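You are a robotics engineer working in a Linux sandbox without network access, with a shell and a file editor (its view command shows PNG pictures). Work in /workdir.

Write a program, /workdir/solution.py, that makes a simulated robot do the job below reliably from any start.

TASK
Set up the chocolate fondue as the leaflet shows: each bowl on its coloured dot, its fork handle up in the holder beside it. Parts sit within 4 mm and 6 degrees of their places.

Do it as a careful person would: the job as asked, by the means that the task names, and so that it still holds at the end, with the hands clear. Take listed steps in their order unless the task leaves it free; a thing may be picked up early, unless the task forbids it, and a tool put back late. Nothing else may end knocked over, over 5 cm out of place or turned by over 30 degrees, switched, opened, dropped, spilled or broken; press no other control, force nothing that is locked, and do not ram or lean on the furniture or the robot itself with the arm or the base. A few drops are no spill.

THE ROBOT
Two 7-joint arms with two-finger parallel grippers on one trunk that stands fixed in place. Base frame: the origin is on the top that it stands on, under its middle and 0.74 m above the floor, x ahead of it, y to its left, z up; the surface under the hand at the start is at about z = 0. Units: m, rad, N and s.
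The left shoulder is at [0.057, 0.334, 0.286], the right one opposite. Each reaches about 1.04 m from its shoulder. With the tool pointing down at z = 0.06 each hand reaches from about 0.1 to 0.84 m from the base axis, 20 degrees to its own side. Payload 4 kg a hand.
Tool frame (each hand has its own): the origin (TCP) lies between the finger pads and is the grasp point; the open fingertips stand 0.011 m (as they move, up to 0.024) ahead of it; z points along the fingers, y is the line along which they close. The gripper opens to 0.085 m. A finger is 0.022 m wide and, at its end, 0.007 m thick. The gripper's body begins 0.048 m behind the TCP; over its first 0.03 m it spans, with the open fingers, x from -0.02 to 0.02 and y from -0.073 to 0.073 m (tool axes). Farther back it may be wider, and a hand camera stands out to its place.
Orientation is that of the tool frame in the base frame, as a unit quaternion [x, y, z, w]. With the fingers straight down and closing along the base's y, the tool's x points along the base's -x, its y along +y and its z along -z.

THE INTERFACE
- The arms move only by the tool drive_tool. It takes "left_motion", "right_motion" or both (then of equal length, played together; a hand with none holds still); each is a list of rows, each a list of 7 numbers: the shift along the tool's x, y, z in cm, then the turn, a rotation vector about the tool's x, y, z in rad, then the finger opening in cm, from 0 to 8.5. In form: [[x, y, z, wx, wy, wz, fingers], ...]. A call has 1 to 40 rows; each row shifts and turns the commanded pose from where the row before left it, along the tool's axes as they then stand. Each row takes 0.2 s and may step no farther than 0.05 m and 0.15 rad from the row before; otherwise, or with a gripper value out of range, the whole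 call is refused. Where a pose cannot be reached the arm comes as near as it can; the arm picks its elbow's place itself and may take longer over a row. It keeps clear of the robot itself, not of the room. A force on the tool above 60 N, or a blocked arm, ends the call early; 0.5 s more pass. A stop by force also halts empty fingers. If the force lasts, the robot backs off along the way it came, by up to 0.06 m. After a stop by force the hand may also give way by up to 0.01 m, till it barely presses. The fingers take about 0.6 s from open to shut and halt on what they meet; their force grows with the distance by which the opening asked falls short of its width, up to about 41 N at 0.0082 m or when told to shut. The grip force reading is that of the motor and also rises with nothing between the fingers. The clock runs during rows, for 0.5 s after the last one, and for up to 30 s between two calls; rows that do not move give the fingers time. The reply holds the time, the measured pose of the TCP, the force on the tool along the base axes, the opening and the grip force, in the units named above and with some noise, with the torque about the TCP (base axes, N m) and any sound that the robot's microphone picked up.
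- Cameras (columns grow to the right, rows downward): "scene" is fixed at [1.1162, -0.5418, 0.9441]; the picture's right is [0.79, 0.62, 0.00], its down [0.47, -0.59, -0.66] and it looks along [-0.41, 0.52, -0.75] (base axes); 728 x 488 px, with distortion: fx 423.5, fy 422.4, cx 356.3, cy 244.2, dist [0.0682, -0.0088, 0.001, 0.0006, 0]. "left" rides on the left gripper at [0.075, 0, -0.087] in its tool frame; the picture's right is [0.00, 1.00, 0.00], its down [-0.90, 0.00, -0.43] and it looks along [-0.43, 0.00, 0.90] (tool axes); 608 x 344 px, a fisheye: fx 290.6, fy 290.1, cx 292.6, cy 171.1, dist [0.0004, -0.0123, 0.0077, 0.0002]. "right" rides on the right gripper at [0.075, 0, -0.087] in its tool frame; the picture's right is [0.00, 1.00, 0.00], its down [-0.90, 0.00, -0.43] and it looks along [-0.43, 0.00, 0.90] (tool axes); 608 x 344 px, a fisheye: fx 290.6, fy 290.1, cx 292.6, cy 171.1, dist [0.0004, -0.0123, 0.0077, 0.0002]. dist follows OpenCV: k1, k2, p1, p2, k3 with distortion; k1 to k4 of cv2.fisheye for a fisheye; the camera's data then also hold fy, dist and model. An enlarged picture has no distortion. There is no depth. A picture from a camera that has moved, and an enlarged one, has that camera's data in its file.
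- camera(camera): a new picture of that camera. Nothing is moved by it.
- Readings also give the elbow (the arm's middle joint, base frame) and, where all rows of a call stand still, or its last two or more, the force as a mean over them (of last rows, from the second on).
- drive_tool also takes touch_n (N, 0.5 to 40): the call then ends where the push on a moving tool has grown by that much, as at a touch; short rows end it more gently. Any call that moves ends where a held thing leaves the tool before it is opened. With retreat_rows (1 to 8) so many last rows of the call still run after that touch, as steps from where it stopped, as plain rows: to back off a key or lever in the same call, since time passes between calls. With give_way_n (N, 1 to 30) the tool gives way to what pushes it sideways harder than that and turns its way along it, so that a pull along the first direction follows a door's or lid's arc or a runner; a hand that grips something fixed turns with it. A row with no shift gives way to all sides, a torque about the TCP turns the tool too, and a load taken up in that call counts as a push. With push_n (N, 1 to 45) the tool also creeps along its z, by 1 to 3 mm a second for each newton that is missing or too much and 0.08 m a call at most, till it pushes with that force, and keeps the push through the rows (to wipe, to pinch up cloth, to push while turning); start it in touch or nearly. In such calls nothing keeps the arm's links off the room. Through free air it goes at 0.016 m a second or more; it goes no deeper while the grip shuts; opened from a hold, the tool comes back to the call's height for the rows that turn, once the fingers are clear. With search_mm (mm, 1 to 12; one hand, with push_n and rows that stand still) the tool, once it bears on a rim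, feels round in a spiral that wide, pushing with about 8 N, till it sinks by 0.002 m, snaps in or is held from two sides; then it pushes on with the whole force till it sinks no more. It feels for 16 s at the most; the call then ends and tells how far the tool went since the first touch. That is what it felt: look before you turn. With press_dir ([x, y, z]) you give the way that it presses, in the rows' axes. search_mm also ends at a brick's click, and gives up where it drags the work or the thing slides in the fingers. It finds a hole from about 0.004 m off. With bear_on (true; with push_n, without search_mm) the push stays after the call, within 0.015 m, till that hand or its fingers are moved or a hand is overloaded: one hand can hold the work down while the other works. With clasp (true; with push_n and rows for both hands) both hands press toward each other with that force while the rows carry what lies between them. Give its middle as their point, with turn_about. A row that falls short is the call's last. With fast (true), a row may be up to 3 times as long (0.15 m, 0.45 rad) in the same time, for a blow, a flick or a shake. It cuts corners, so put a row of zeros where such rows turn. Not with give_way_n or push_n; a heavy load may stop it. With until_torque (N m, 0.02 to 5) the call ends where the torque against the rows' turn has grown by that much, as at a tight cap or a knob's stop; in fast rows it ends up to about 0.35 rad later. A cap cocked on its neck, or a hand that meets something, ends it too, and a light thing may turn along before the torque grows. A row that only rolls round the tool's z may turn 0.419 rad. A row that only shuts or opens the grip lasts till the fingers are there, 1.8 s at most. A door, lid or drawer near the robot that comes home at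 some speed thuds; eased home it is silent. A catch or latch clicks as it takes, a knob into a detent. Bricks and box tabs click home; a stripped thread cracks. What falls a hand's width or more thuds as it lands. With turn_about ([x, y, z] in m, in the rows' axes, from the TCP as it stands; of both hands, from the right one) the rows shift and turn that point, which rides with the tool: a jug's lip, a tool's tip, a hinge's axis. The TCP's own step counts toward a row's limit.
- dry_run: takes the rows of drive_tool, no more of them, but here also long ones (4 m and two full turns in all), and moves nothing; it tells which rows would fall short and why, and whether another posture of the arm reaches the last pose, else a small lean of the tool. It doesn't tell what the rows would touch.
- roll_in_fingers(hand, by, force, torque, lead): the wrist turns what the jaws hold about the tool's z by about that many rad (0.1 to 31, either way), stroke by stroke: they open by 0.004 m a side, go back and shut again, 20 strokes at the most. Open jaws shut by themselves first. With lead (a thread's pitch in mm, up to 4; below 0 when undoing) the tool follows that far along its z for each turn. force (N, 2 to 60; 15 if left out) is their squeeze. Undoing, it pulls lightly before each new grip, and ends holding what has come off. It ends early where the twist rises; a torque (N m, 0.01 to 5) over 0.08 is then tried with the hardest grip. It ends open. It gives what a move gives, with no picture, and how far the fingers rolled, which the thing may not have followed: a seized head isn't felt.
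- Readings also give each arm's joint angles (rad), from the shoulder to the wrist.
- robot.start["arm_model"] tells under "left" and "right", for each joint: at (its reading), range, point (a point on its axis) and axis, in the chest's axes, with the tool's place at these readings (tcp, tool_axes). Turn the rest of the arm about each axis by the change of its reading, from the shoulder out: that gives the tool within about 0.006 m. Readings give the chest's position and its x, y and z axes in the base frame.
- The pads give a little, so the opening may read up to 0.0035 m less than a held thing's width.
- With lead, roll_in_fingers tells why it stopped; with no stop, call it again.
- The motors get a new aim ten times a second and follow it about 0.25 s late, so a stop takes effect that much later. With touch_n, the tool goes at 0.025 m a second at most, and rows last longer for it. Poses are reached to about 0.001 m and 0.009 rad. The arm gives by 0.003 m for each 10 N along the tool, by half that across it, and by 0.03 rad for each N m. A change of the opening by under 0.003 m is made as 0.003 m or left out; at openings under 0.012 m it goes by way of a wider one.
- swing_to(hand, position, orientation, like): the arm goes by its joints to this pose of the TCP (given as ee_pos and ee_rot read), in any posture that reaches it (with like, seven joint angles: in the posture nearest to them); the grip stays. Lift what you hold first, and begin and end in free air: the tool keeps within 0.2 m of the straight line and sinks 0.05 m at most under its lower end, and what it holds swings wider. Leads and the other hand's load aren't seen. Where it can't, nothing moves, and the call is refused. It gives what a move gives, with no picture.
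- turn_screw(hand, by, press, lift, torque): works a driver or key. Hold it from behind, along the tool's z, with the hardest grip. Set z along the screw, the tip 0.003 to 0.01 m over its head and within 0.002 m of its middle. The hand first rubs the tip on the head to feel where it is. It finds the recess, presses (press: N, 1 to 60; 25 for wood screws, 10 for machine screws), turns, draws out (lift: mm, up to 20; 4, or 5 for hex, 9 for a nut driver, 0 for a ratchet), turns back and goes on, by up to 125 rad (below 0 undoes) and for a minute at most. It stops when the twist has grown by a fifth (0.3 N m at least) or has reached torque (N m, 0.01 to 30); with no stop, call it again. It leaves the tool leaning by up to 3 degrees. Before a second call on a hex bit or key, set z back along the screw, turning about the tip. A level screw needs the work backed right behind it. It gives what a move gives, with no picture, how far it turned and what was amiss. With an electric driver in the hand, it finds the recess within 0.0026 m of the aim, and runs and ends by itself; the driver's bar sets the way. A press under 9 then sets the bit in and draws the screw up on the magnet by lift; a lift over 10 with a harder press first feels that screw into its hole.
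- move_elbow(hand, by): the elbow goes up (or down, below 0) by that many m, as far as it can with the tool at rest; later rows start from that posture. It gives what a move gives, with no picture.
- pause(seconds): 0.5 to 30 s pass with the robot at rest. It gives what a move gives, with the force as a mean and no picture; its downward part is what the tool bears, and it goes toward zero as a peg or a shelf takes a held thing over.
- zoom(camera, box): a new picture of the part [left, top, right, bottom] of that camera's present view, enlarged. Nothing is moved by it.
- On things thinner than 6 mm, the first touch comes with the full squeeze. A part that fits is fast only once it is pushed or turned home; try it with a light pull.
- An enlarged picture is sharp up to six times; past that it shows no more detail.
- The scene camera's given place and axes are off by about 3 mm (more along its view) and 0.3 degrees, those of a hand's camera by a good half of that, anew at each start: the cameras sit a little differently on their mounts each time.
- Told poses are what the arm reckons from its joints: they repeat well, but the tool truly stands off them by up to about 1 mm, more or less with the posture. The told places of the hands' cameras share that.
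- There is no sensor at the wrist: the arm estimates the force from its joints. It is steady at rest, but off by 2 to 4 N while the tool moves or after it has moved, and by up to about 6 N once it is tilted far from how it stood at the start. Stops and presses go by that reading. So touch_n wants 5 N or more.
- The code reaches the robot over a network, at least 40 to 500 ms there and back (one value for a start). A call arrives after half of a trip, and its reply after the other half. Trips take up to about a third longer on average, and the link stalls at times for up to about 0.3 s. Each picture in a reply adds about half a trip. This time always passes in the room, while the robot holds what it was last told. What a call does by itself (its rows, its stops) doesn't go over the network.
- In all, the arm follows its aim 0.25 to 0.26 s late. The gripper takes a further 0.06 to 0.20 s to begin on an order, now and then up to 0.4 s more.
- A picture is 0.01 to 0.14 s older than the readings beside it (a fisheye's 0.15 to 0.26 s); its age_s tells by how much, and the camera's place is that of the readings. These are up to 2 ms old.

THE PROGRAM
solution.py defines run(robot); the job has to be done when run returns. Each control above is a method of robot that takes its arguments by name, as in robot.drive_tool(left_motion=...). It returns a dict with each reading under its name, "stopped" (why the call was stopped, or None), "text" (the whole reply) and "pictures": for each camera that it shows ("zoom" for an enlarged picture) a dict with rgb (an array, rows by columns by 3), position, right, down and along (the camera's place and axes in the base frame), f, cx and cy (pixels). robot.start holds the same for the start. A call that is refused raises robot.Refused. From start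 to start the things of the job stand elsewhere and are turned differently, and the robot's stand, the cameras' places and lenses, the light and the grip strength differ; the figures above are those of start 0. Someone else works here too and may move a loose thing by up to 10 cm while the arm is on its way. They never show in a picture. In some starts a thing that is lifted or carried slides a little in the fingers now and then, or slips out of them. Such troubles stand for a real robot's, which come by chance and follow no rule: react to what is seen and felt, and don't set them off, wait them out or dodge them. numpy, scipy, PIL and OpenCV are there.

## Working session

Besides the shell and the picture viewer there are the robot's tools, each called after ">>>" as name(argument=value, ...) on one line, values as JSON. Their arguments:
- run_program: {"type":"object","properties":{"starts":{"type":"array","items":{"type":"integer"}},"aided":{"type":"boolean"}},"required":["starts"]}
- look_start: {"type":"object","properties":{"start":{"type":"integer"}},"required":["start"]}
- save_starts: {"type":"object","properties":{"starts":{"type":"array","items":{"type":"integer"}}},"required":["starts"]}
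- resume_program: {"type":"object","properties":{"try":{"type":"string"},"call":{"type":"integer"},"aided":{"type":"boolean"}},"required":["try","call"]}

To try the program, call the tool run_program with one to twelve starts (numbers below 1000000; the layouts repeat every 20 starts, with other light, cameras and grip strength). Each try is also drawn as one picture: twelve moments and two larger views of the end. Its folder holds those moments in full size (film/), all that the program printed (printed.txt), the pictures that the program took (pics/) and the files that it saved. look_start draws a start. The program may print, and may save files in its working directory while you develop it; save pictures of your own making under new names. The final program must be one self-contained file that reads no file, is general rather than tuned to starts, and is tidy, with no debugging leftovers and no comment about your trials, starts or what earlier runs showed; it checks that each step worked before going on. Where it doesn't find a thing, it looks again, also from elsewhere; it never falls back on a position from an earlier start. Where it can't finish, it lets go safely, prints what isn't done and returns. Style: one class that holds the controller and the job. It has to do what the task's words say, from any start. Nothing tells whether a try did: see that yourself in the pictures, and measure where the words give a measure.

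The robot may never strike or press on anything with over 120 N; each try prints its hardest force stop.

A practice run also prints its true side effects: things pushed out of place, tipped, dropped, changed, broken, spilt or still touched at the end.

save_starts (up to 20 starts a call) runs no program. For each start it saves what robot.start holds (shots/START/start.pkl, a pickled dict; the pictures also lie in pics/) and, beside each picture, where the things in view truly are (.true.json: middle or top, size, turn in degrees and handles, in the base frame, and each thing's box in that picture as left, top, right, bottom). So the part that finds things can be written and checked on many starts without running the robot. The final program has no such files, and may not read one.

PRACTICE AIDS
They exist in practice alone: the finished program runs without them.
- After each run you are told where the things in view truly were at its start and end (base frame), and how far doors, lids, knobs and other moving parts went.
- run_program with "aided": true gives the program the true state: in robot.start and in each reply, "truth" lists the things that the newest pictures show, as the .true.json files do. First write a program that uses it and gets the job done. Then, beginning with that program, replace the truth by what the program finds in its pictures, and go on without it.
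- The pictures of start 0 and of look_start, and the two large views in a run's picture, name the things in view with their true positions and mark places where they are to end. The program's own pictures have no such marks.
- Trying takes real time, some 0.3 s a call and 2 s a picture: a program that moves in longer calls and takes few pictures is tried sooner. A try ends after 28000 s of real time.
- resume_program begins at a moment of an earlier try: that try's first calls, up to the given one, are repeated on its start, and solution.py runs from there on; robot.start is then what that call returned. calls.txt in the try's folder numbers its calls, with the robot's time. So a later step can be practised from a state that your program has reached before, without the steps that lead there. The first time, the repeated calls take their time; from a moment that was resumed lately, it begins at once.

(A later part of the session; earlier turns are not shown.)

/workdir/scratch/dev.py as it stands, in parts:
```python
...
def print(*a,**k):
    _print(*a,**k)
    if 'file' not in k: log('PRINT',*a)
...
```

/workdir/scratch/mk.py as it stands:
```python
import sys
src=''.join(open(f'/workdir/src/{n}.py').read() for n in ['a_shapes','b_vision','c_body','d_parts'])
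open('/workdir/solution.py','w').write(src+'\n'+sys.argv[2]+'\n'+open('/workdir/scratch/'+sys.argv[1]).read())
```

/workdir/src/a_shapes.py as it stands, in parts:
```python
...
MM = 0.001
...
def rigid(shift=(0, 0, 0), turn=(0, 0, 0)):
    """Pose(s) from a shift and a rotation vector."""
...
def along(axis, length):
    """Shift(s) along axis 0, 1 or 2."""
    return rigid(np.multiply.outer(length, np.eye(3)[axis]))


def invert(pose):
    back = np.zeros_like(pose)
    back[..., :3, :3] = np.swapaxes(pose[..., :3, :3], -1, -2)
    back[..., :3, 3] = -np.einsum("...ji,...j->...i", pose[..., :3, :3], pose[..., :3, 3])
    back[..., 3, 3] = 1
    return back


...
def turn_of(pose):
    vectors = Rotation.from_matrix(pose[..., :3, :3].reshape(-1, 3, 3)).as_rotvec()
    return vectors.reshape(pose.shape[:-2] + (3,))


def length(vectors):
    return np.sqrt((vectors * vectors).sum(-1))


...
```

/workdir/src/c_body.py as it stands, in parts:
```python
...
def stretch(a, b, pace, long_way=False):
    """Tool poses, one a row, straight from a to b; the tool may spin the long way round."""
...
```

```bash
cd /workdir
tail -1 runs/011_start1/log.txt; tail -1 runs/011_start14/log.txt; sed -n '/INSTALL red fork/,$p' runs/011_start1/log.txt | cut -c1-175 | grep -v elbow | head -150
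```

```text
1694.1 #767 real 2164.2471313476562 cpu 302.337852591
2257.4 #956 real 2929.2683074474335 cpu 394.228565144
 476.6 #250 INSTALL red fork
 476.6 #250 PICK red fork
 476.6 #250  plan left red fork 0.3s ('lean', 83.1, 'x', [0.99, -0.03, -0.13])
 481.6 #251    drive l 9  [644.0, 289.0, 111.0] err [-0.4, -0.4, -0.3] 0.001 w84.8 F [-1.5, 0.5, 1.5] 
 481.6 #252   m150 green fork [56] e0.74 p0.96 s0.95 d [1.0, 1.2, -0.4] [-0.0, 0.0, -0.1] err[0.8, -0.1, 0.4] tilt 90
 481.6 #252   m151 red fork [56] e0.68 p0.78 s0.94 d [-0.4, -0.6, -0.1] [0.0, -0.0, 0.2] err[-0.0, -0.0, 0.4] tilt 90
 481.6 #252   m152 yellow fork [56] e0.69 p0.80 s0.93 d [-0.0, -1.2, -0.0] [0.0, -0.0, 0.7] err[-0.3, -0.5, 0.2] tilt 90
 481.6 #252   m153 blue fork [56] e0.69 p0.80 s0.94 d [-0.4, 0.2, -0.1] [-0.0, -0.0, -0.1] err[-0.2, 0.3, 0.4] tilt 90
 483.7 #253    drive l 1  [643.0, 289.0, 111.0] err [-0.3, -0.2, -0.3] 0.004 w18.0 F [-1.5, 0.2, 1.2] 
 485.1 #254    drive l 4  [638.0, 290.0, 72.0] err [-0.0, 0.3, -0.1] 0.003 w18.0 F [0.7, 0.7, 1.6] 
 487.1 #255    drive l 7 {'touch_n': 9} [636.0, 289.0, 54.0] err [-0.0, -0.5, 0.0] 0.006 w18.0 F [-1.8, 0.2, 0.8] 
 488.6 #256    drive l 5 {'touch_n': 9} [634.0, 290.0, 43.0] err [0.2, 0.5, 0.9] 0.003 w18.0 F [-1.1, 1.8, 2.4] 
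 489.6 #257    drive l 1  [635.0, 290.0, 43.0] err [0.4, -0.5, 0.0] 0.002 w11.6 F [1.0, 1.0, 3.1] 
 491.6 #258    drive l 7  [635.0, 290.0, 97.0] err [-0.1, 0.4, -0.9] 0.002 w11.6 F [1.4, 0.2, -1.1] 
 491.6 #258 PUT left red fork
 499.3 #259    drive l 34  [539.0, -89.0, 253.0] err [-0.0, 0.8, 2.0] 0.008 w11.6 F [-1.2, 1.9, 1.8] [1.4, 1.1, 0.4, 1.2, 1.1, 1.4, -2.2]
 502.6 #260    drive r 13  [579.0, -223.0, 201.0] err [-0.1, 0.1, 0.4] 0.004 w84.8 F [0.8, 1.2, 0.9] 
 506.1 #262    drive r 10  [526.0, -239.0, 162.0] err [-0.3, 0.5, 0.1] 0.003 w84.8 F [2.0, 2.2, 3.4] 
 506.1 #263   m154 red fork [57, 58] e0.74 p0.80 s0.69 d [1.7, 3.1, 0.7] [0.7, -0.3, 0.1] err[0.7, 1.4, 1.0] tilt 1
 506.1 #263   m155 red fork [57, 58] e0.75 p0.79 s0.69 d [1.6, 4.2, 0.7] [1.3, -0.2, -0.2] err[0.6, 1.7, 0.9] tilt 1
 506.1 #263   m156 board [57, 58] e0.69 p0.37 s0.43 d [1.1, 0.9, -0.2] [-0.0, 0.0, -0.1] err[1.0, 0.9, -0.9] tilt 0
 506.1 #263   m157 board [57, 58] e0.70 p0.38 s0.43 d [0.9, 1.2, -0.4] [-0.0, 0.0, -0.1] err[0.8, 1.2, -1.1] tilt 0
 510.9 #264    drive l 8 {'touch_n': 8} [539.0, -90.0, 237.0] err [0.5, 0.1, -0.2] 0.006 w11.6 F [-2.0, 3.1, 0.3] 
 512.3 #265    drive l 4 {'touch_n': 8} [539.0, -90.0, 231.0] err [-0.1, -0.0, -0.2] 0.006 w11.6 F [-1.5, 1.2, 2.8] 
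 513.6 #266    drive l 4 {'touch_n': 8} [538.0, -90.0, 226.0] err [-0.9, 0.1, -0.4] 0.003 w11.6 F [-1.4, 1.3, 1.4] 
 517.4 #267    drive l 16 {'touch_n': 8} [539.0, -90.0, 186.0] err [0.5, 0.5, 0.6] 0.008 w11.6 F [-2.6, 3.8, 2.2] 
 518.8 #268    drive l 4 {'touch_n': 8} [542.0, -88.0, 183.0] err [-0.5, -0.4, 0.6] 0.004 w11.6 F [-4.0, 3.0, 2.9] 
 520.9 #269    stopped: stopped in row 6 (left hand): the force on the tool changed by as much as was asked; the commanded pose now li
 520.9 #269    drive l 6 {'touch_n': 8} [544.0, -87.0, 180.0] err [0.8, 0.6, 6.4] 0.012 w12.0 F [-0.9, 2.4, 1.4] 
 521.9 #270    drive l 1  [544.0, -87.0, 180.0] err [0.0, 0.0, 0.0] 0.008 w29.6 F [-1.6, 2.7, 0.5] 
 523.7 #271    drive l 6  [504.0, -109.0, 185.0] err [-0.3, -0.5, -0.3] 0.002 w29.6 F [-0.9, 1.0, 0.2] 
 523.7 #271 CHECK right red fork
 526.3 #272    drive r 10  [588.0, -236.0, 195.0] err [-0.1, 0.7, -0.4] 0.004 w84.8 F [2.2, 1.3, 2.5] 
 533.1 #274    drive r 29  [473.0, -47.0, 288.0] err [-0.7, -1.1, 0.2] 0.002 w84.8 F [0.1, 0.1, 1.5] [0.6, 0.4, -0.5, 1.7, 0.8, 1.1, 1.4]
 533.1 #275   m158 board [59, 60] e0.50 p0.29 s0.35 d [-0.8, 0.6, -0.1] [0.0, 0.0, 0.1] err[0.2, 1.5, -1.0] tilt 0
 533.1 #275   m159 board [59, 60] e0.49 p0.30 s0.35 d [-1.0, 0.5, -0.0] [0.0, 0.0, 0.3] err[-0.0, 1.4, -0.9] tilt 0
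 533.1 #275   m160 red fork [59, 60] e0.65 p0.84 s0.84 d [-0.8, -3.6, 0.4] [-1.1, 3.7, -0.0] err[1.5, 1.2, 1.9] tilt 8
 533.1 #275   m161 red fork [59, 60] e0.73 p0.88 s0.84 d [-6.5, -1.9, -1.5] [-0.0, 7.0, -0.1] err[0.7, 1.3, -0.5] tilt 8
 533.1 #275   m162 red fork [59, 60] e0.75 p0.88 s0.82 d [0.1, -0.1, 0.1] [-0.1, -0.1, 0.0] err[0.6, 1.3, -0.4] tilt 8
 546.8 #277    drive r 47  [535.0, -110.0, 306.0] err [0.1, 0.0, -0.4] 0.008 w84.8 F [0.5, 2.8, 0.6] [0.6, 0.3, 0.3, 1.5, -0.3, 1.0, -2.6]
 546.8 #278   m163 board [59, 60, 61] e0.50 p0.23 s0.29 d [-0.1, 0.1, 0.1] [0.0, 0.0, 0.1] err[0.1, 1.6, -0.8] tilt 0
 546.8 #278   m164 board [59, 60, 61] e0.50 p0.23 s0.29 d [-0.2, -0.1, 0.0] [0.0, 0.0, 0.2] err[0.0, 1.4, -0.9] tilt 0
 546.8 #278   m165 red fork [59, 60, 61] e0.74 p0.81 s0.82 d [-0.1, 0.1, 0.1] [0.0, 0.0, -0.0] err[0.6, 1.3, -0.3] tilt 8
 546.8 #278   m166 red fork [59, 60, 61] e0.74 p0.82 s0.82 d [-0.1, 0.0, -0.1] [-0.0, 0.1, 0.0] err[0.7, 1.3, -0.5] tilt 8
 546.8 #278 PRINT red fork: the red fork doesn't stand in its place
 546.8 #278 INSTALL red fork
 546.8 #278 PICK red fork
 556.1 #279    drive l 22  [420.0, 420.0, 301.0] err [0.2, -0.2, 1.0] 0.004 w29.6 F [0.5, -0.1, -0.2] [0.4, 0.2, 0.7, 1.7, -0.1, 1.3, -1.2]
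 557.0 #280  plan right red fork 0.3s ('lean', 0.0, 'x', [0.25, -0.97, -0.03])
 560.8 #281    drive r 15  [584.0, -77.0, 257.0] err [-0.2, 0.7, 0.6] 0.004 w84.8 F [0.7, 1.2, 0.5] [0.5, 0.8, 0.1, 0.8, -0.1, 1.6, -1.7]
 560.8 #282   m167 red fork [62] e0.67 p0.60 s0.80 d [-0.1, 0.4, -0.1] [0.1, 0.0, -0.0] err[0.5, 1.6, -0.3] tilt 8
 562.6 #283    drive r 1  [584.0, -78.0, 256.0] err [-0.1, -0.3, -0.5] 0.003 w17.6 F [1.3, 1.2, 0.0] 
 564.0 #284    drive r 4  [580.0, -78.0, 217.0] err [0.4, 0.5, 0.3] 0.005 w17.6 F [0.3, 0.7, 1.0] 
 566.0 #285    drive r 7 {'touch_n': 9} [578.0, -79.0, 198.0] err [0.5, -0.6, -0.5] 0.008 w17.6 F [0.5, 1.5, 0.7] 
 567.5 #286    drive r 5 {'touch_n': 9} [575.0, -78.0, 187.0] err [-0.9, -0.1, 0.2] 0.006 w17.6 F [1.6, 0.9, -0.5] 
 568.7 #287    drive r 1  [575.0, -78.0, 187.0] err [0.0, 0.1, 0.2] 0.000 w12.0 F [1.7, 0.9, -0.2] 
 570.7 #288    drive r 7  [575.0, -78.0, 242.0] err [0.2, 0.0, -0.5] 0.003 w12.0 F [1.9, 0.7, 1.0] 
 570.7 #288 PUT right red fork
 572.3 #289    drive r 5  [556.0, -78.0, 261.0] err [-0.2, 0.2, 0.5] 0.008 w12.0 F [1.9, 0.8, -0.8] 
 572.3 #290   m168 red fork [63] e0.62 p0.52 s0.67 d [0.1, 0.4, 0.3] [0.1, -0.0, -0.0] err[-0.7, 1.9, 0.9] tilt 0
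 572.3 #290   m169 red fork [63] e0.67 p0.53 s0.65 d [1.4, -5.1, 4.3] [-2.1, -0.6, -0.1] err[-0.2, -0.2, 4.9] tilt 0
 572.3 #290   m170 board [63] e0.42 p0.24 s0.15 d [-0.7, -0.8, -0.0] [0.0, -0.0, -0.1] err[-0.6, 0.8, -0.9] tilt 0
 572.3 #290   m171 board [63] e0.42 p0.24 s0.15 d [-0.7, -0.9, -0.0] [0.0, -0.0, -0.1] err[-0.6, 0.8, -0.8] tilt 0
 575.8 #291    drive r 7 {'touch_n': 8} [556.0, -79.0, 245.0] err [0.3, 0.3, -1.0] 0.009 w12.0 F [1.8, 0.0, 1.2] 
 577.1 #292    drive r 4 {'touch_n': 8} [555.0, -80.0, 241.0] err [0.1, -0.1, 0.6] 0.007 w12.0 F [2.1, 1.2, 0.1] 
 578.5 #293    drive r 4 {'touch_n': 8} [555.0, -80.0, 236.0] err [0.2, -0.1, 0.1] 0.007 w12.0 F [1.5, 1.6, -0.2] 
 582.3 #294    drive r 16 {'touch_n': 8} [556.0, -80.0, 195.0] err [0.7, 0.0, -0.6] 0.006 w12.0 F [2.6, 1.9, 0.4] 
 583.7 #295    drive r 4 {'touch_n': 8} [551.0, -82.0, 192.0] err [0.0, -0.5, 1.0] 0.008 w12.0 F [4.4, 3.4, 1.6] 
 585.4 #296    stopped: stopped in row 6 (right hand): the force on the tool changed by as much as was asked; the commanded pose now l
 585.4 #296    drive r 6 {'touch_n': 8} [552.0, -82.0, 188.0] err [0.5, -0.1, 5.6] 0.006 w12.0 F [4.4, 1.4, 1.7] 
 586.6 #297    drive r 1  [550.0, -82.0, 188.0] err [-1.7, -0.1, 0.1] 0.006 w17.6 F [1.9, 2.3, 0.0] 
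 588.4 #298    drive r 6  [550.0, -82.0, 233.0] err [0.7, -0.1, 0.1] 0.000 w17.6 F [1.8, 0.2, 0.6] 
 588.4 #298 CHECK right red fork
 590.5 #299    drive r 7  [562.0, -128.0, 308.0] err [0.5, 0.2, 0.1] 0.001 w17.6 F [1.6, 1.5, 0.8] 
 591.9 #300    drive r 1  [562.0, -128.0, 308.0] err [-0.1, 0.1, -0.3] 0.000 w85.2 F [1.6, 1.3, 1.0] 
 596.6 #302    drive r 20  [417.0, -31.0, 232.0] err [0.1, -0.0, -1.2] 0.004 w85.2 F [1.3, 0.3, 0.7] [1.4, 0.5, 0.2, 2.0, 1.1, 1.1, -2.4]
 596.6 #303   m172 board [64, 65] e0.65 p0.50 s0.38 d [0.4, 0.4, -0.2] [-0.0, 0.0, -0.1] err[-0.2, 1.2, -1.1] tilt 0
 596.6 #303   m173 board [64, 65] e0.65 p0.50 s0.38 d [0.4, 0.4, -0.2] [-0.0, 0.0, -0.1] err[-0.1, 1.2, -1.1] tilt 0
 596.6 #303   m174 red fork [64, 65] e0.71 p0.71 s0.79 d [1.3, 2.4, -0.5] [0.3, -2.0, 0.0] err[0.1, 0.2, 0.1] tilt 3
 596.6 #303   m175 red fork [64, 65] e0.71 p0.71 s0.79 d [1.4, 2.6, -0.4] [0.4, -2.0, 0.0] err[0.0, 0.3, 0.2] tilt 3
 596.6 #303 INSTALL green fork
 596.6 #303 PICK green fork
 603.5 #304    drive r 16  [421.0, -421.0, 300.0] err [1.1, -0.9, 0.3] 0.009 w85.2 F [1.5, 2.6, 1.3] [0.5, 0.2, 0.9, 1.7, -0.2, 1.3, -0.6]
 605.2 #306  plan left green fork 0.3s ('lean', 83.1, 'x', [0.99, -0.0, -0.12])
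 609.8 #307    drive l 18  [639.0, 206.0, 109.0] err [-0.7, -0.6, -0.2] 0.006 w29.6 F [-0.3, 3.8, 1.1] [0.4, 1.0, 0.3, 0.9, 0.0, 1.4, -0.2]
 611.2 #308    drive l 1  [639.0, 206.0, 109.0] err [0.0, 0.1, 0.2] 0.002 w85.2 F [-0.1, 3.9, 0.9] 
 611.2 #309   m176 green fork [66] e0.73 p0.79 s0.95 d [-0.7, 0.3, 0.0] [-0.0, -0.0, 0.1] err[0.1, -0.6, 0.4] tilt 90
 611.2 #309   m177 yellow fork [66] e0.75 p1.00 s0.94 d [-0.4, -0.4, -0.0] [0.0, -0.0, 0.5] err[0.3, -0.2, 0.3] tilt 90
 611.2 #309   m178 blue fork [66] e0.72 p0.98 s0.96 d [-0.6, -1.3, 0.1] [0.0, -0.0, 0.7] err[0.2, -0.9, 0.5] tilt 90
 613.1 #310    drive l 1  [639.0, 206.0, 109.0] err [-0.2, -0.1, -0.6] 0.004 w18.0 F [-0.1, 4.0, 1.0] 
 614.5 #311    drive l 4  [634.0, 218.0, 70.0] err [-0.2, 1.2, -0.8] 0.006 w18.0 F [-1.3, 1.6, 0.8] 
 616.5 #312    drive l 7 {'touch_n': 9} [632.0, 221.0, 54.0] err [-0.3, -0.8, 0.5] 0.006 w18.0 F [-1.5, 2.0, 0.8] 
 618.0 #313    drive l 5 {'touch_n': 9} [631.0, 225.0, 42.0] err [0.3, -0.1, 0.5] 0.010 w18.0 F [-0.6, 1.3, 0.0] 
 619.2 #314    drive l 1  [631.0, 225.0, 42.0] err [-0.1, 0.0, -0.2] 0.002 w12.0 F [-0.9, 1.6, 0.2] 
 621.2 #315    drive l 7  [631.0, 225.0, 97.0] err [-0.2, 0.4, -0.3] 0.002 w12.0 F [0.2, -0.1, -0.4] 
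 621.2 #315 PUT left green fork
 633.5 #317    drive l 53  [417.0, -65.0, 249.0] err [-1.0, -0.3, -1.5] 0.005 w12.0 F [2.2, 1.4, 1.2] [0.2, 1.1, -0.2, 1.2, 2.1, -1.7, -0.8]
 636.4 #318    drive r 11  [398.0, -126.0, 271.0] err [1.1, 0.1, -1.0] 0.005 w85.2 F [2.5, 0.9, 0.1] 
 647.2 #321    drive r 46  [357.0, -80.0, 272.0] err [0.6, -0.0, -0.1] 0.011 w85.2 F [1.7, -0.7, 0.5] [1.0, 0.1, 0.1, 1.9, 0.3, 0.9, 2.1]
 647.2 #322   m179 green fork [67, 68] e0.77 p0.97 s0.72 d [-0.4, 0.4, 1.0] [0.1, 0.5, -0.2] err[0.4, 0.1, 2.3] tilt 0
 647.2 #322   m180 board [67, 68] e0.73 p0.62 s0.39 d [0.3, -0.3, -0.0] [0.0, 0.0, 0.0] err[0.2, 0.8, -1.1] tilt 0
 647.2 #322   m181 board [67, 68] e0.73 p0.62 s0.39 d [0.2, -0.3, 0.0] [0.0, 0.0, 0.1] err[0.1, 0.9, -1.0] tilt 0
 651.7 #323    drive l 7 {'touch_n': 8} [417.0, -65.0, 235.0] err [-0.4, 0.0, -0.4] 0.009 w12.0 F [1.8, 1.5, 2.8] 
 653.1 #324    drive l 4 {'touch_n': 8} [417.0, -66.0, 230.0] err [-0.5, -0.1, 0.3] 0.008 w12.0 F [1.9, 0.1, 0.9] 
 654.5 #325    drive l 4 {'touch_n': 8} [417.0, -65.0, 226.0] err [0.0, 0.0, 0.2] 0.008 w12.0 F [2.9, -0.4, 2.5] 
 658.2 #326    drive l 16 {'touch_n': 8} [418.0, -66.0, 184.0] err [0.4, -0.4, -0.5] 0.005 w12.0 F [-0.1, 1.4, 2.3] 
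 659.6 #327    drive l 4 {'touch_n': 8} [413.0, -68.0, 181.0] err [0.0, 0.0, -0.2] 0.007 w12.0 F [0.8, 1.1, 2.3] 
 661.2 #328    stopped: stopped in row 5 (left hand): the force on the tool changed by as much as was asked; the commanded pose now li
 661.2 #328    drive l 5 {'touch_n': 8} [413.0, -68.0, 179.0] err [0.1, -0.1, 7.4] 0.011 w12.0 F [1.1, 1.0, 1.8] 
 662.2 #329    drive l 1  [413.0, -68.0, 179.0] err [0.0, 0.0, 0.0] 0.008 w29.6 F [1.3, 0.2, 1.5] 
 664.0 #330    drive l 6  [444.0, -36.0, 186.0] err [-0.2, 0.1, 0.2] 0.000 w29.6 F [-0.8, -1.4, 0.6] 
 664.0 #330 CHECK right green fork
 666.0 #331    drive r 7  [356.0, -67.0, 309.0] err [0.2, -0.1, -0.3] 0.005 w85.2 F [3.4, 0.8, -1.0] 
 669.6 #333    drive r 14  [390.0, -35.0, 310.0] err [-0.2, 0.1, 0.5] 0.005 w85.2 F [1.9, 0.7, 0.0] 
 669.6 #334   m182 board [69, 70] e0.52 p0.36 s0.28 d [-0.8, 0.0, 0.2] [-0.0, -0.0, 0.0] err[-0.6, 0.8, -1.0] tilt 0
 669.6 #334   m183 board [69, 70] e0.52 p0.36 s0.28 d [-0.9, 0.0, 0.2] [-0.0, -0.0, 0.1] err[-0.7, 0.8, -0.9] tilt 0
 669.6 #334   m184 green fork [69, 70] e0.55 p0.86 s0.84 d [1.3, 2.3, -1.5] [1.6, -5.1, 0.0] err[-1.6, 0.4, 0.4] tilt 7
 669.6 #334   m185 green fork [69, 70] e0.68 p0.82 s0.84 d [5.3, 3.0, -1.2] [1.9, -6.6, 0.0] err[0.1, 0.5, 0.5] tilt 7
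 669.6 #334   m186 green fork [69, 70] e0.68 p0.82 s0.83 d [-0.0, -0.0, -0.0] [-0.0, 0.0, -0.0] err[0.1, 0.5, 0.5] tilt 7
 675.9 #335    drive r 14  [426.0, -51.0, 307.0] err [-0.3, 0.4, -0.3] 0.005 w85.2 F [1.3, 0.9, -0.3] 
 675.9 #336   m187 board [69, 70, 71] e0.39 p0.35 s0.27 d [-0.8, -1.8, 0.2] [0.0, 0.0, -0.0] err[-1.4, -0.9, -0.8] tilt 0
 675.9 #336   m188 board [69, 70, 71] e0.38 p0.35 s0.27 d [-1.3, -1.4, 0.0] [-0.0, 0.0, 0.2] err[-1.9, -0.5, -1.0] tilt 0
 675.9 #336   m189 green fork [69, 70, 71] e0.68 p0.81 s0.84 d [-0.1, -0.0, 0.1] [-0.1, 0.0, -0.0] err[0.1, 0.6, 0.6] tilt 7
 675.9 #336   m190 green fork [69, 70, 71] e0.67 p0.81 s0.84 d [-0.0, -0.1, 0.1] [-0.1, -0.0, -0.0] err[0.1, 0.6, 0.6] tilt 7
 675.9 #336 PRINT green fork: the green fork doesn't stand in its place
 675.9 #336 INSTALL green fork
 675.9 #336 PICK green fork
 690.8 #337    drive l 40  [420.0, 420.0, 301.0] err [0.1, -0.5, 1.3] 0.004 w29.6 F [-1.2, -0.5, 0.0] [-0.6, 0.2, -0.5, 1.7, 0.1, 1.3, 1.7]
 690.8 #337  plan right green fork 0.3s ('lean', 0.0, 'x', [0.7, 0.7, 0.11])
 693.3 #338    drive r 8  [377.0, -85.0, 257.0] err [-0.4, 0.8, -0.1] 0.003 w85.2 F [2.6, 1.8, 1.1] 
 693.3 #339   m191 green fork [72] e0.60 p0.63 s0.87 d [0.5, -0.6, -0.1] [-0.1, -0.1, -0.0] err[0.5, 0.2, 0.5] tilt 7
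 695.3 #340    drive r 1  [377.0, -85.0, 257.0] err [0.1, 0.1, -0.2] 0.001 w17.6 F [2.6, 1.7, 1.1] 
 696.7 #341    drive r 4  [383.0, -86.0, 217.0] err [0.4, -0.9, 0.2] 0.010 w18.0 F [2.0, 0.4, 1.1] 
 698.7 #342    drive r 7 {'touch_n': 9} [384.0, -84.0, 199.0] err [-0.5, 0.5, -0.3] 0.008 w18.0 F [2.0, 1.4, 0.7] 
 700.3 #343    drive r 5 {'touch_n': 9} [387.0, -85.0, 187.0] err [0.6, -0.5, -0.1] 0.007 w18.0 F [1.3, 1.5, 0.3] 
 701.5 #344    drive r 1  [386.0, -84.0, 187.0] err [-0.4, 0.3, -0.1] 0.004 w12.0 F [0.8, 1.2, 0.3] 
 703.5 #345    drive r 7  [387.0, -84.0, 243.0] err [0.3, 0.0, 0.5] 0.002 w12.0 F [1.6, 1.7, 0.2] 
 703.5 #345 PUT right green fork
 705.1 #346    drive r 5  [404.0, -78.0, 260.0] err [-0.0, 0.2, -0.5] 0.005 w12.0 F [1.5, 0.7, 1.3] 
 705.1 #347   m192 green fork [73] e0.66 p0.65 s0.67 d [-1.9, -0.4, 0.2] [-0.1, 0.4, 0.0] err[-1.4, -0.5, 0.4] tilt 1
 705.1 #347   m193 green fork [73] e0.70 p0.59 s0.68 d [-4.6, -2.4, -5.7] [-0.1, 0.9, -0.1] err[-3.4, -2.3, -5.5] tilt 1
 705.1 #347   m194 board [73] e0.22 p0.24 s0.09 d [-1.1, -2.1, 0.2] [0.0, 0.0, 0.1] err[-1.7, -1.2, -0.9] tilt 0
 705.1 #347   m195 board [73] e0.24 p0.24 s0.09 d [-0.0, -3.4, 0.1] [-0.0, 0.0, -0.8] err[-0.6, -2.6, -1.0] tilt 0
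 705.1 #347 FIND board
 709.8 #348    drive l 12  [467.0, 72.0, 206.0] err [-0.6, -0.5, 0.7] 0.005 w29.6 F [0.0, 2.0, 2.1] 
 711.0 #349    drive l 1  [467.0, 72.0, 205.0] err [0.0, 0.2, -0.3] 0.000 w85.2 F [0.0, 1.8, 2.2] 
 715.8 #351    drive l 20  [540.0, 16.0, 211.0] err [-0.1, 0.3, -0.2] 0.006 w85.2 F [0.2, 1.6, 0.5] [0.5, 0.9, 0.0, 0.9, -0.2, 1.6, -0.8]
 715.8 #352   m196 board [74, 75] e0.75 p0.77 s0.39 d [-0.2, 0.4, -0.2] [-0.0, 0.2, 0.0] err[0.2, 0.1, -1.0] tilt 0
 715.8 #352  spot board True 1.8s [480.0, -10.0, -0.5]
 718.9 #353    drive r 3  [405.0, -79.0, 262.0] err [0.4, 0.3, 0.7] 0.008 w12.0 F [0.6, 1.6, 0.9] 
```

View /workdir/runs/011_start14/film.png

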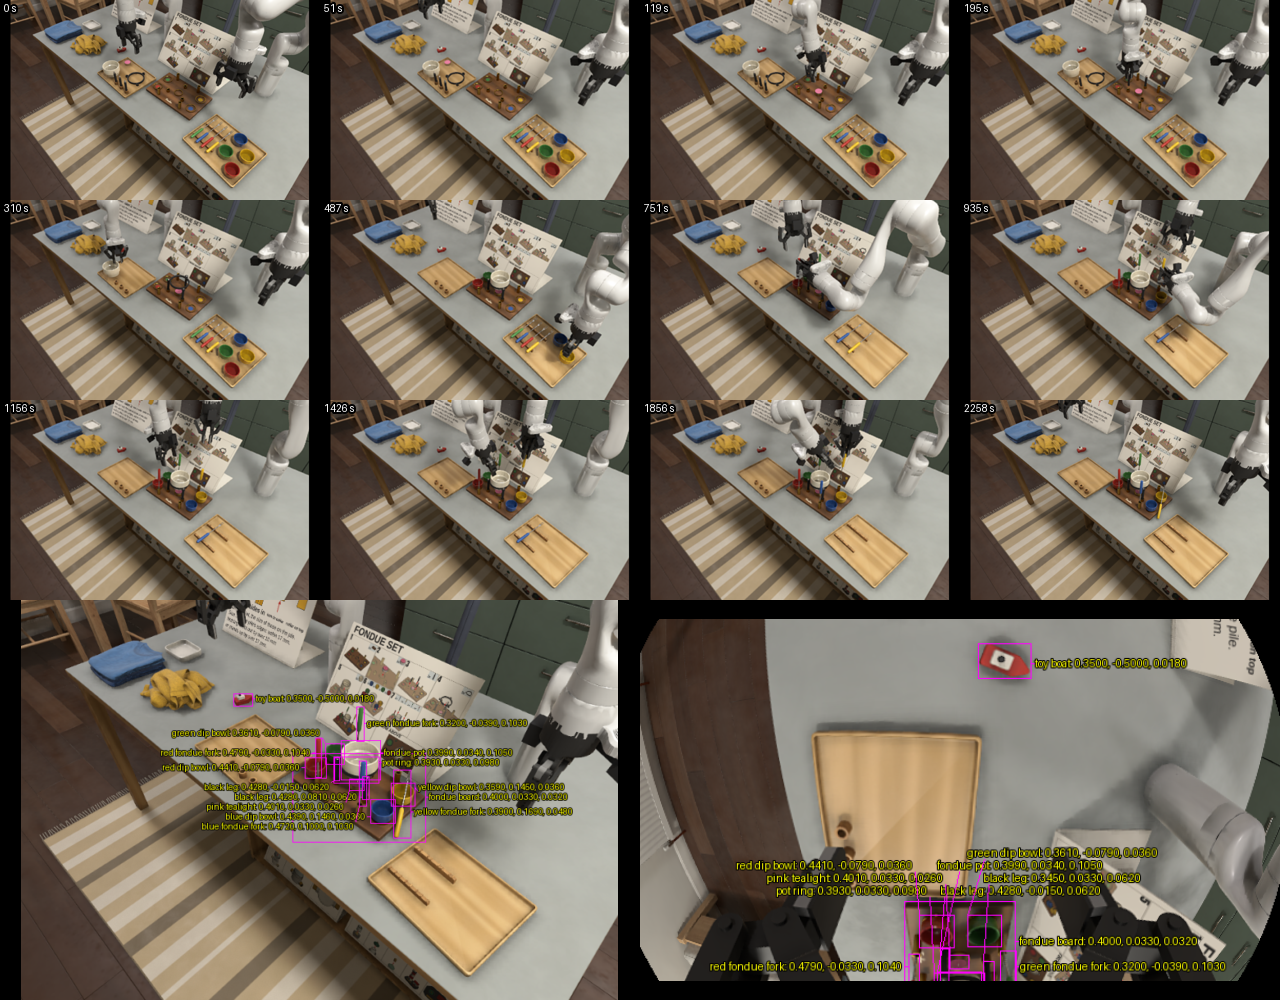

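```bash
cd /workdir
cat > scratch/forkexp.py <<'EOF'
def run(robot):
    st=robot.start; S={}
    def note(r):
        S['T']=rigid(r['left_ee_pos'],Rotation.from_quat(r['left_ee_rot']).as_rotvec()); S['r']=r
    note(st); T=S['T']; ahead=T[:3,2]*[1,1,0]; ahead/=length(ahead); side=np.cross([0,0,1],ahead); A=np.array([ahead,side,[0,0,1]])
    def drive(path,op,**k):
        steps=invert(np.concatenate([S['T'][None],path[:-1]]))@path
        rows=np.c_[100*steps[:,:3,3],turn_of(steps),np.full(len(path),op)]
        r=robot.drive_tool(left_motion=rows.tolist(),**k); note(r); print(' d',np.round(A@(S['T']-T)[:3,3]*1000,1),np.round(np.degrees(A@turn_of(S['T']@invert(T))),1),np.round(A@r['left_contact_force'],1),r['left_grip_width'],(r['stopped'] or '')[:18])
    def look(tag):
        r=robot.camera(camera='scene')
        for t in r.get('truth',[]):
            if 'red fondue fork' in t['name']: print(tag,np.round(A@(np.array(t['centre'])-[.556,-.080,0])*1000,1),t['tilt'],t['yaw'],t['foot_top_z'])
    foot=T[:3,3]+0.0185*T[:3,2]; foot[2]=0.026
    def at(f,s,up,tilt): return rigid(foot+A.T@[f*MM,s*MM,(up-8)*MM],np.radians(tilt)*side)@rigid(-foot)@T
    def go(f,s,up,tilt,op=0,pace=.003,**k): drive(stretch(S['T'],at(f,s,up,tilt),pace),op,**k)
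    def still(op,n=1,**k): drive(np.tile(S['T'],(n,1,1)),op,**k)
    def back(op): drive(stretch(S['T'],S['T']@along(2,-0.045),0.012),op)
    exec(SCRIPT)
EOF
python3 scratch/mk.py forkexp.py "SCRIPT='''
look('held'); go(2.8,0,4,.7,touch_n=8); look('shifted'); go(2.8,0,-5,.7,touch_n=8); look('down'); still(3); look('open'); back(3); look('back')
'''"
```

```text
(no output)
```

>>> resume_program(try="011_start1", call=267, aided=true)

```text
start 1: the program ran to its end; ended at 524 s after 9 calls; force stops 0; side effects: none; picture: runs/012_start1/film.png
truly, at the start (base frame, m): fondue board middle [0.48, -0.01, 0.032], turned 90.0 degrees; black leg middle [0.655, -0.308, 0.049], turned 92.0 degrees; black leg middle [0.654, -0.261, 0.049], turned 92.0 degrees; black leg middle [0.653, -0.214, 0.049], turned 92.0 degrees; pink tealight middle [0.536, -0.4, 0.013], turned 50.0 degrees; pot ring middle [0.533, -0.261, 0.01], turned -168.0 degrees; fondue pot middle [0.625, -0.397, 0.036], turned 92.0 degrees; red dip bowl middle [0.635, 0.431, 0.023], turned 88.0 degrees; red fondue fork middle [0.559, 0.292, 0.023], turned 88.0 degrees; green dip bowl middle [0.589, 0.369, 0.023], turned 88.0 degrees; green fondue fork middle [0.556, 0.232, 0.023], turned 88.0 degrees; yellow dip bowl middle [0.542, 0.435, 0.023], turned 88.0 degrees; yellow fondue fork middle [0.56, 0.322, 0.023], turned 88.0 degrees; blue dip bowl middle [0.497, 0.373, 0.023], turned 88.0 degrees; blue fondue fork middle [0.558, 0.262, 0.023], turned 88.0 degrees; fondue set leaflet middle [0.204, -0.058, 0.133], turned 90.0 degrees
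truly, at the end (base frame, m): fondue board middle [0.48, -0.01, 0.032], turned 90.0 degrees; black leg middle [0.424, -0.01, 0.062], turned 122.0 degrees; black leg middle [0.508, 0.038, 0.062], turned 92.0 degrees; black leg middle [0.508, -0.058, 0.062], turned 92.0 degrees; pink tealight middle [0.481, -0.01, 0.026], turned 50.0 degrees; pot ring middle [0.484, -0.017, 0.098], turned -150.0 degrees; fondue pot middle [0.479, -0.008, 0.105], turned 90.0 degrees; red dip bowl middle [0.521, -0.121, 0.036], turned 147.0 degrees; red fondue fork middle [0.565, -0.079, 0.103], turned 102.0 degrees; green dip bowl middle [0.44, -0.122, 0.036], turned 88.0 degrees; green fondue fork middle [0.556, 0.233, 0.023], turned 88.0 degrees; yellow dip bowl middle [0.44, 0.102, 0.036], turned 58.0 degrees; yellow fondue fork middle [0.559, 0.322, 0.023], turned 88.0 degrees; blue dip bowl middle [0.52, 0.103, 0.036], turned 73.0 degrees; blue fondue fork middle [0.557, 0.263, 0.023], turned 88.0 degrees; pot tray middle [0.578, -0.323, 0.013], turned 92.0 degrees
held [  0.9  -0.5 111. ] 0 104.0 [0.025, 0.196]
 d [ 3.5 -0.1 -3.1] [-0.1  0.7  0. ] [-2.9  3.8  2.6] 0.0116 
shifted [  3.1  -0.6 107. ] 1 103.0 [0.022, 0.193]
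 d [ 5.6 -0.2 -7. ] [-0.4  0.2  0.1] [0.5 2.  2.1] 0.0116 stopped in row 6 (
down [  3.1  -0.6 104. ] 2 102.0 [0.018, 0.189]
 d [ 4.5 -0.8 -7. ] [-0.1  0.9 -0.3] [-0.4  2.9  0.5] 0.0296 
open [  8.3  -3.6 103. ] 7 102.0 [0.017, 0.189]
 d [-40.   -0.4  -1.4] [-0.1  0.9 -0.3] [-0.   2.   0.9] 0.0296 
back [  8.3  -3.6 103. ] 7 102.0 [0.017, 0.189]
```

```bash
cd /workdir; python3 scratch/mk.py forkexp.py "SCRIPT='''
go(2.8,0,4,.7,touch_n=8); go(2.8,0,-5,.7,touch_n=8); go(2.8,0,-1.5,.7); look('pressed'); still(1.5); look('open15'); still(3); look('open'); back(3); look('back')
'''"
```

```text
(no output)
```

>>> resume_program(try="011_start1", call=267, aided=true)

```text
start 1: the program ran to its end; ended at 527 s after 10 calls; force stops 0; side effects: none; picture: runs/013_start1/film.png
truly, at the start (base frame, m): fondue board middle [0.48, -0.01, 0.032], turned 90.0 degrees; black leg middle [0.655, -0.308, 0.049], turned 92.0 degrees; black leg middle [0.654, -0.261, 0.049], turned 92.0 degrees; black leg middle [0.653, -0.214, 0.049], turned 92.0 degrees; pink tealight middle [0.536, -0.4, 0.013], turned 50.0 degrees; pot ring middle [0.533, -0.261, 0.01], turned -168.0 degrees; fondue pot middle [0.625, -0.397, 0.036], turned 92.0 degrees; red dip bowl middle [0.635, 0.431, 0.023], turned 88.0 degrees; red fondue fork middle [0.559, 0.292, 0.023], turned 88.0 degrees; green dip bowl middle [0.589, 0.369, 0.023], turned 88.0 degrees; green fondue fork middle [0.556, 0.232, 0.023], turned 88.0 degrees; yellow dip bowl middle [0.542, 0.435, 0.023], turned 88.0 degrees; yellow fondue fork middle [0.56, 0.322, 0.023], turned 88.0 degrees; blue dip bowl middle [0.497, 0.373, 0.023], turned 88.0 degrees; blue fondue fork middle [0.558, 0.262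, 0.023], turned 88.0 degrees; fondue set leaflet middle [0.204, -0.058, 0.133], turned 90.0 degrees
truly, at the end (base frame, m): fondue board middle [0.48, -0.01, 0.032], turned 90.0 degrees; black leg middle [0.508, 0.038, 0.062], turned 92.0 degrees; black leg middle [0.508, -0.058, 0.062], turned 92.0 degrees; pink tealight middle [0.481, -0.01, 0.026], turned 50.0 degrees; pot ring middle [0.484, -0.017, 0.098], turned -150.0 degrees; fondue pot middle [0.479, -0.008, 0.105], turned 90.0 degrees; red dip bowl middle [0.521, -0.121, 0.036], turned 147.0 degrees; red fondue fork middle [0.56, -0.079, 0.104], turned 102.0 degrees; green dip bowl middle [0.44, -0.122, 0.036], turned 88.0 degrees; green fondue fork middle [0.556, 0.233, 0.023], turned 88.0 degrees; yellow dip bowl middle [0.44, 0.102, 0.036], turned 58.0 degrees; yellow fondue fork middle [0.559, 0.322, 0.023], turned 88.0 degrees; blue dip bowl middle [0.52, 0.103, 0.036], turned 73.0 degrees; blue fondue fork middle [0.557, 0.263, 0.023], turned 88.0 degrees; pot tray middle [0.578, -0.323, 0.013], turned 92.0 degrees; fondue set leaflet middle [0.204, -0.058, 0.133], turned 90.0 degrees
 d [ 4.2 -0.2 -3.9] [-0.2  0.6  0. ] [-2.7  3.7  2.1] 0.0116 
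 d [ 5.2 -0.2 -7. ] [-0.3  0.2  0. ] [-2.9  2.7  8.3] 0.0116 
 d [ 5.7 -0.6 -6.9] [-0.2  0.4 -0.1] [-1.7  2.2  9.7] 0.0116 
pressed [  4.   -1.1 104. ] 2 102.0 [0.018, 0.189]
 d [ 5.8 -0.4 -6.9] [-0.3  0.5 -0.2] [-1.8  2.1  0.3] 0.0148 
open15 [  4.   -1.1 104. ] 2 102.0 [0.018, 0.189]
 d [ 5.8 -0.4 -6.9] [-0.3  0.5 -0. ] [-1.9  2.   0.5] 0.0296 
open [  4.   -1.1 104. ] 2 102.0 [0.018, 0.189]
 d [-39.9   0.5  -8.5] [ 0.2  1.4 -0.2] [1.5 3.  1.5] 0.0296 
back [  4.   -1.1 104. ] 2 102.0 [0.018, 0.189]
```

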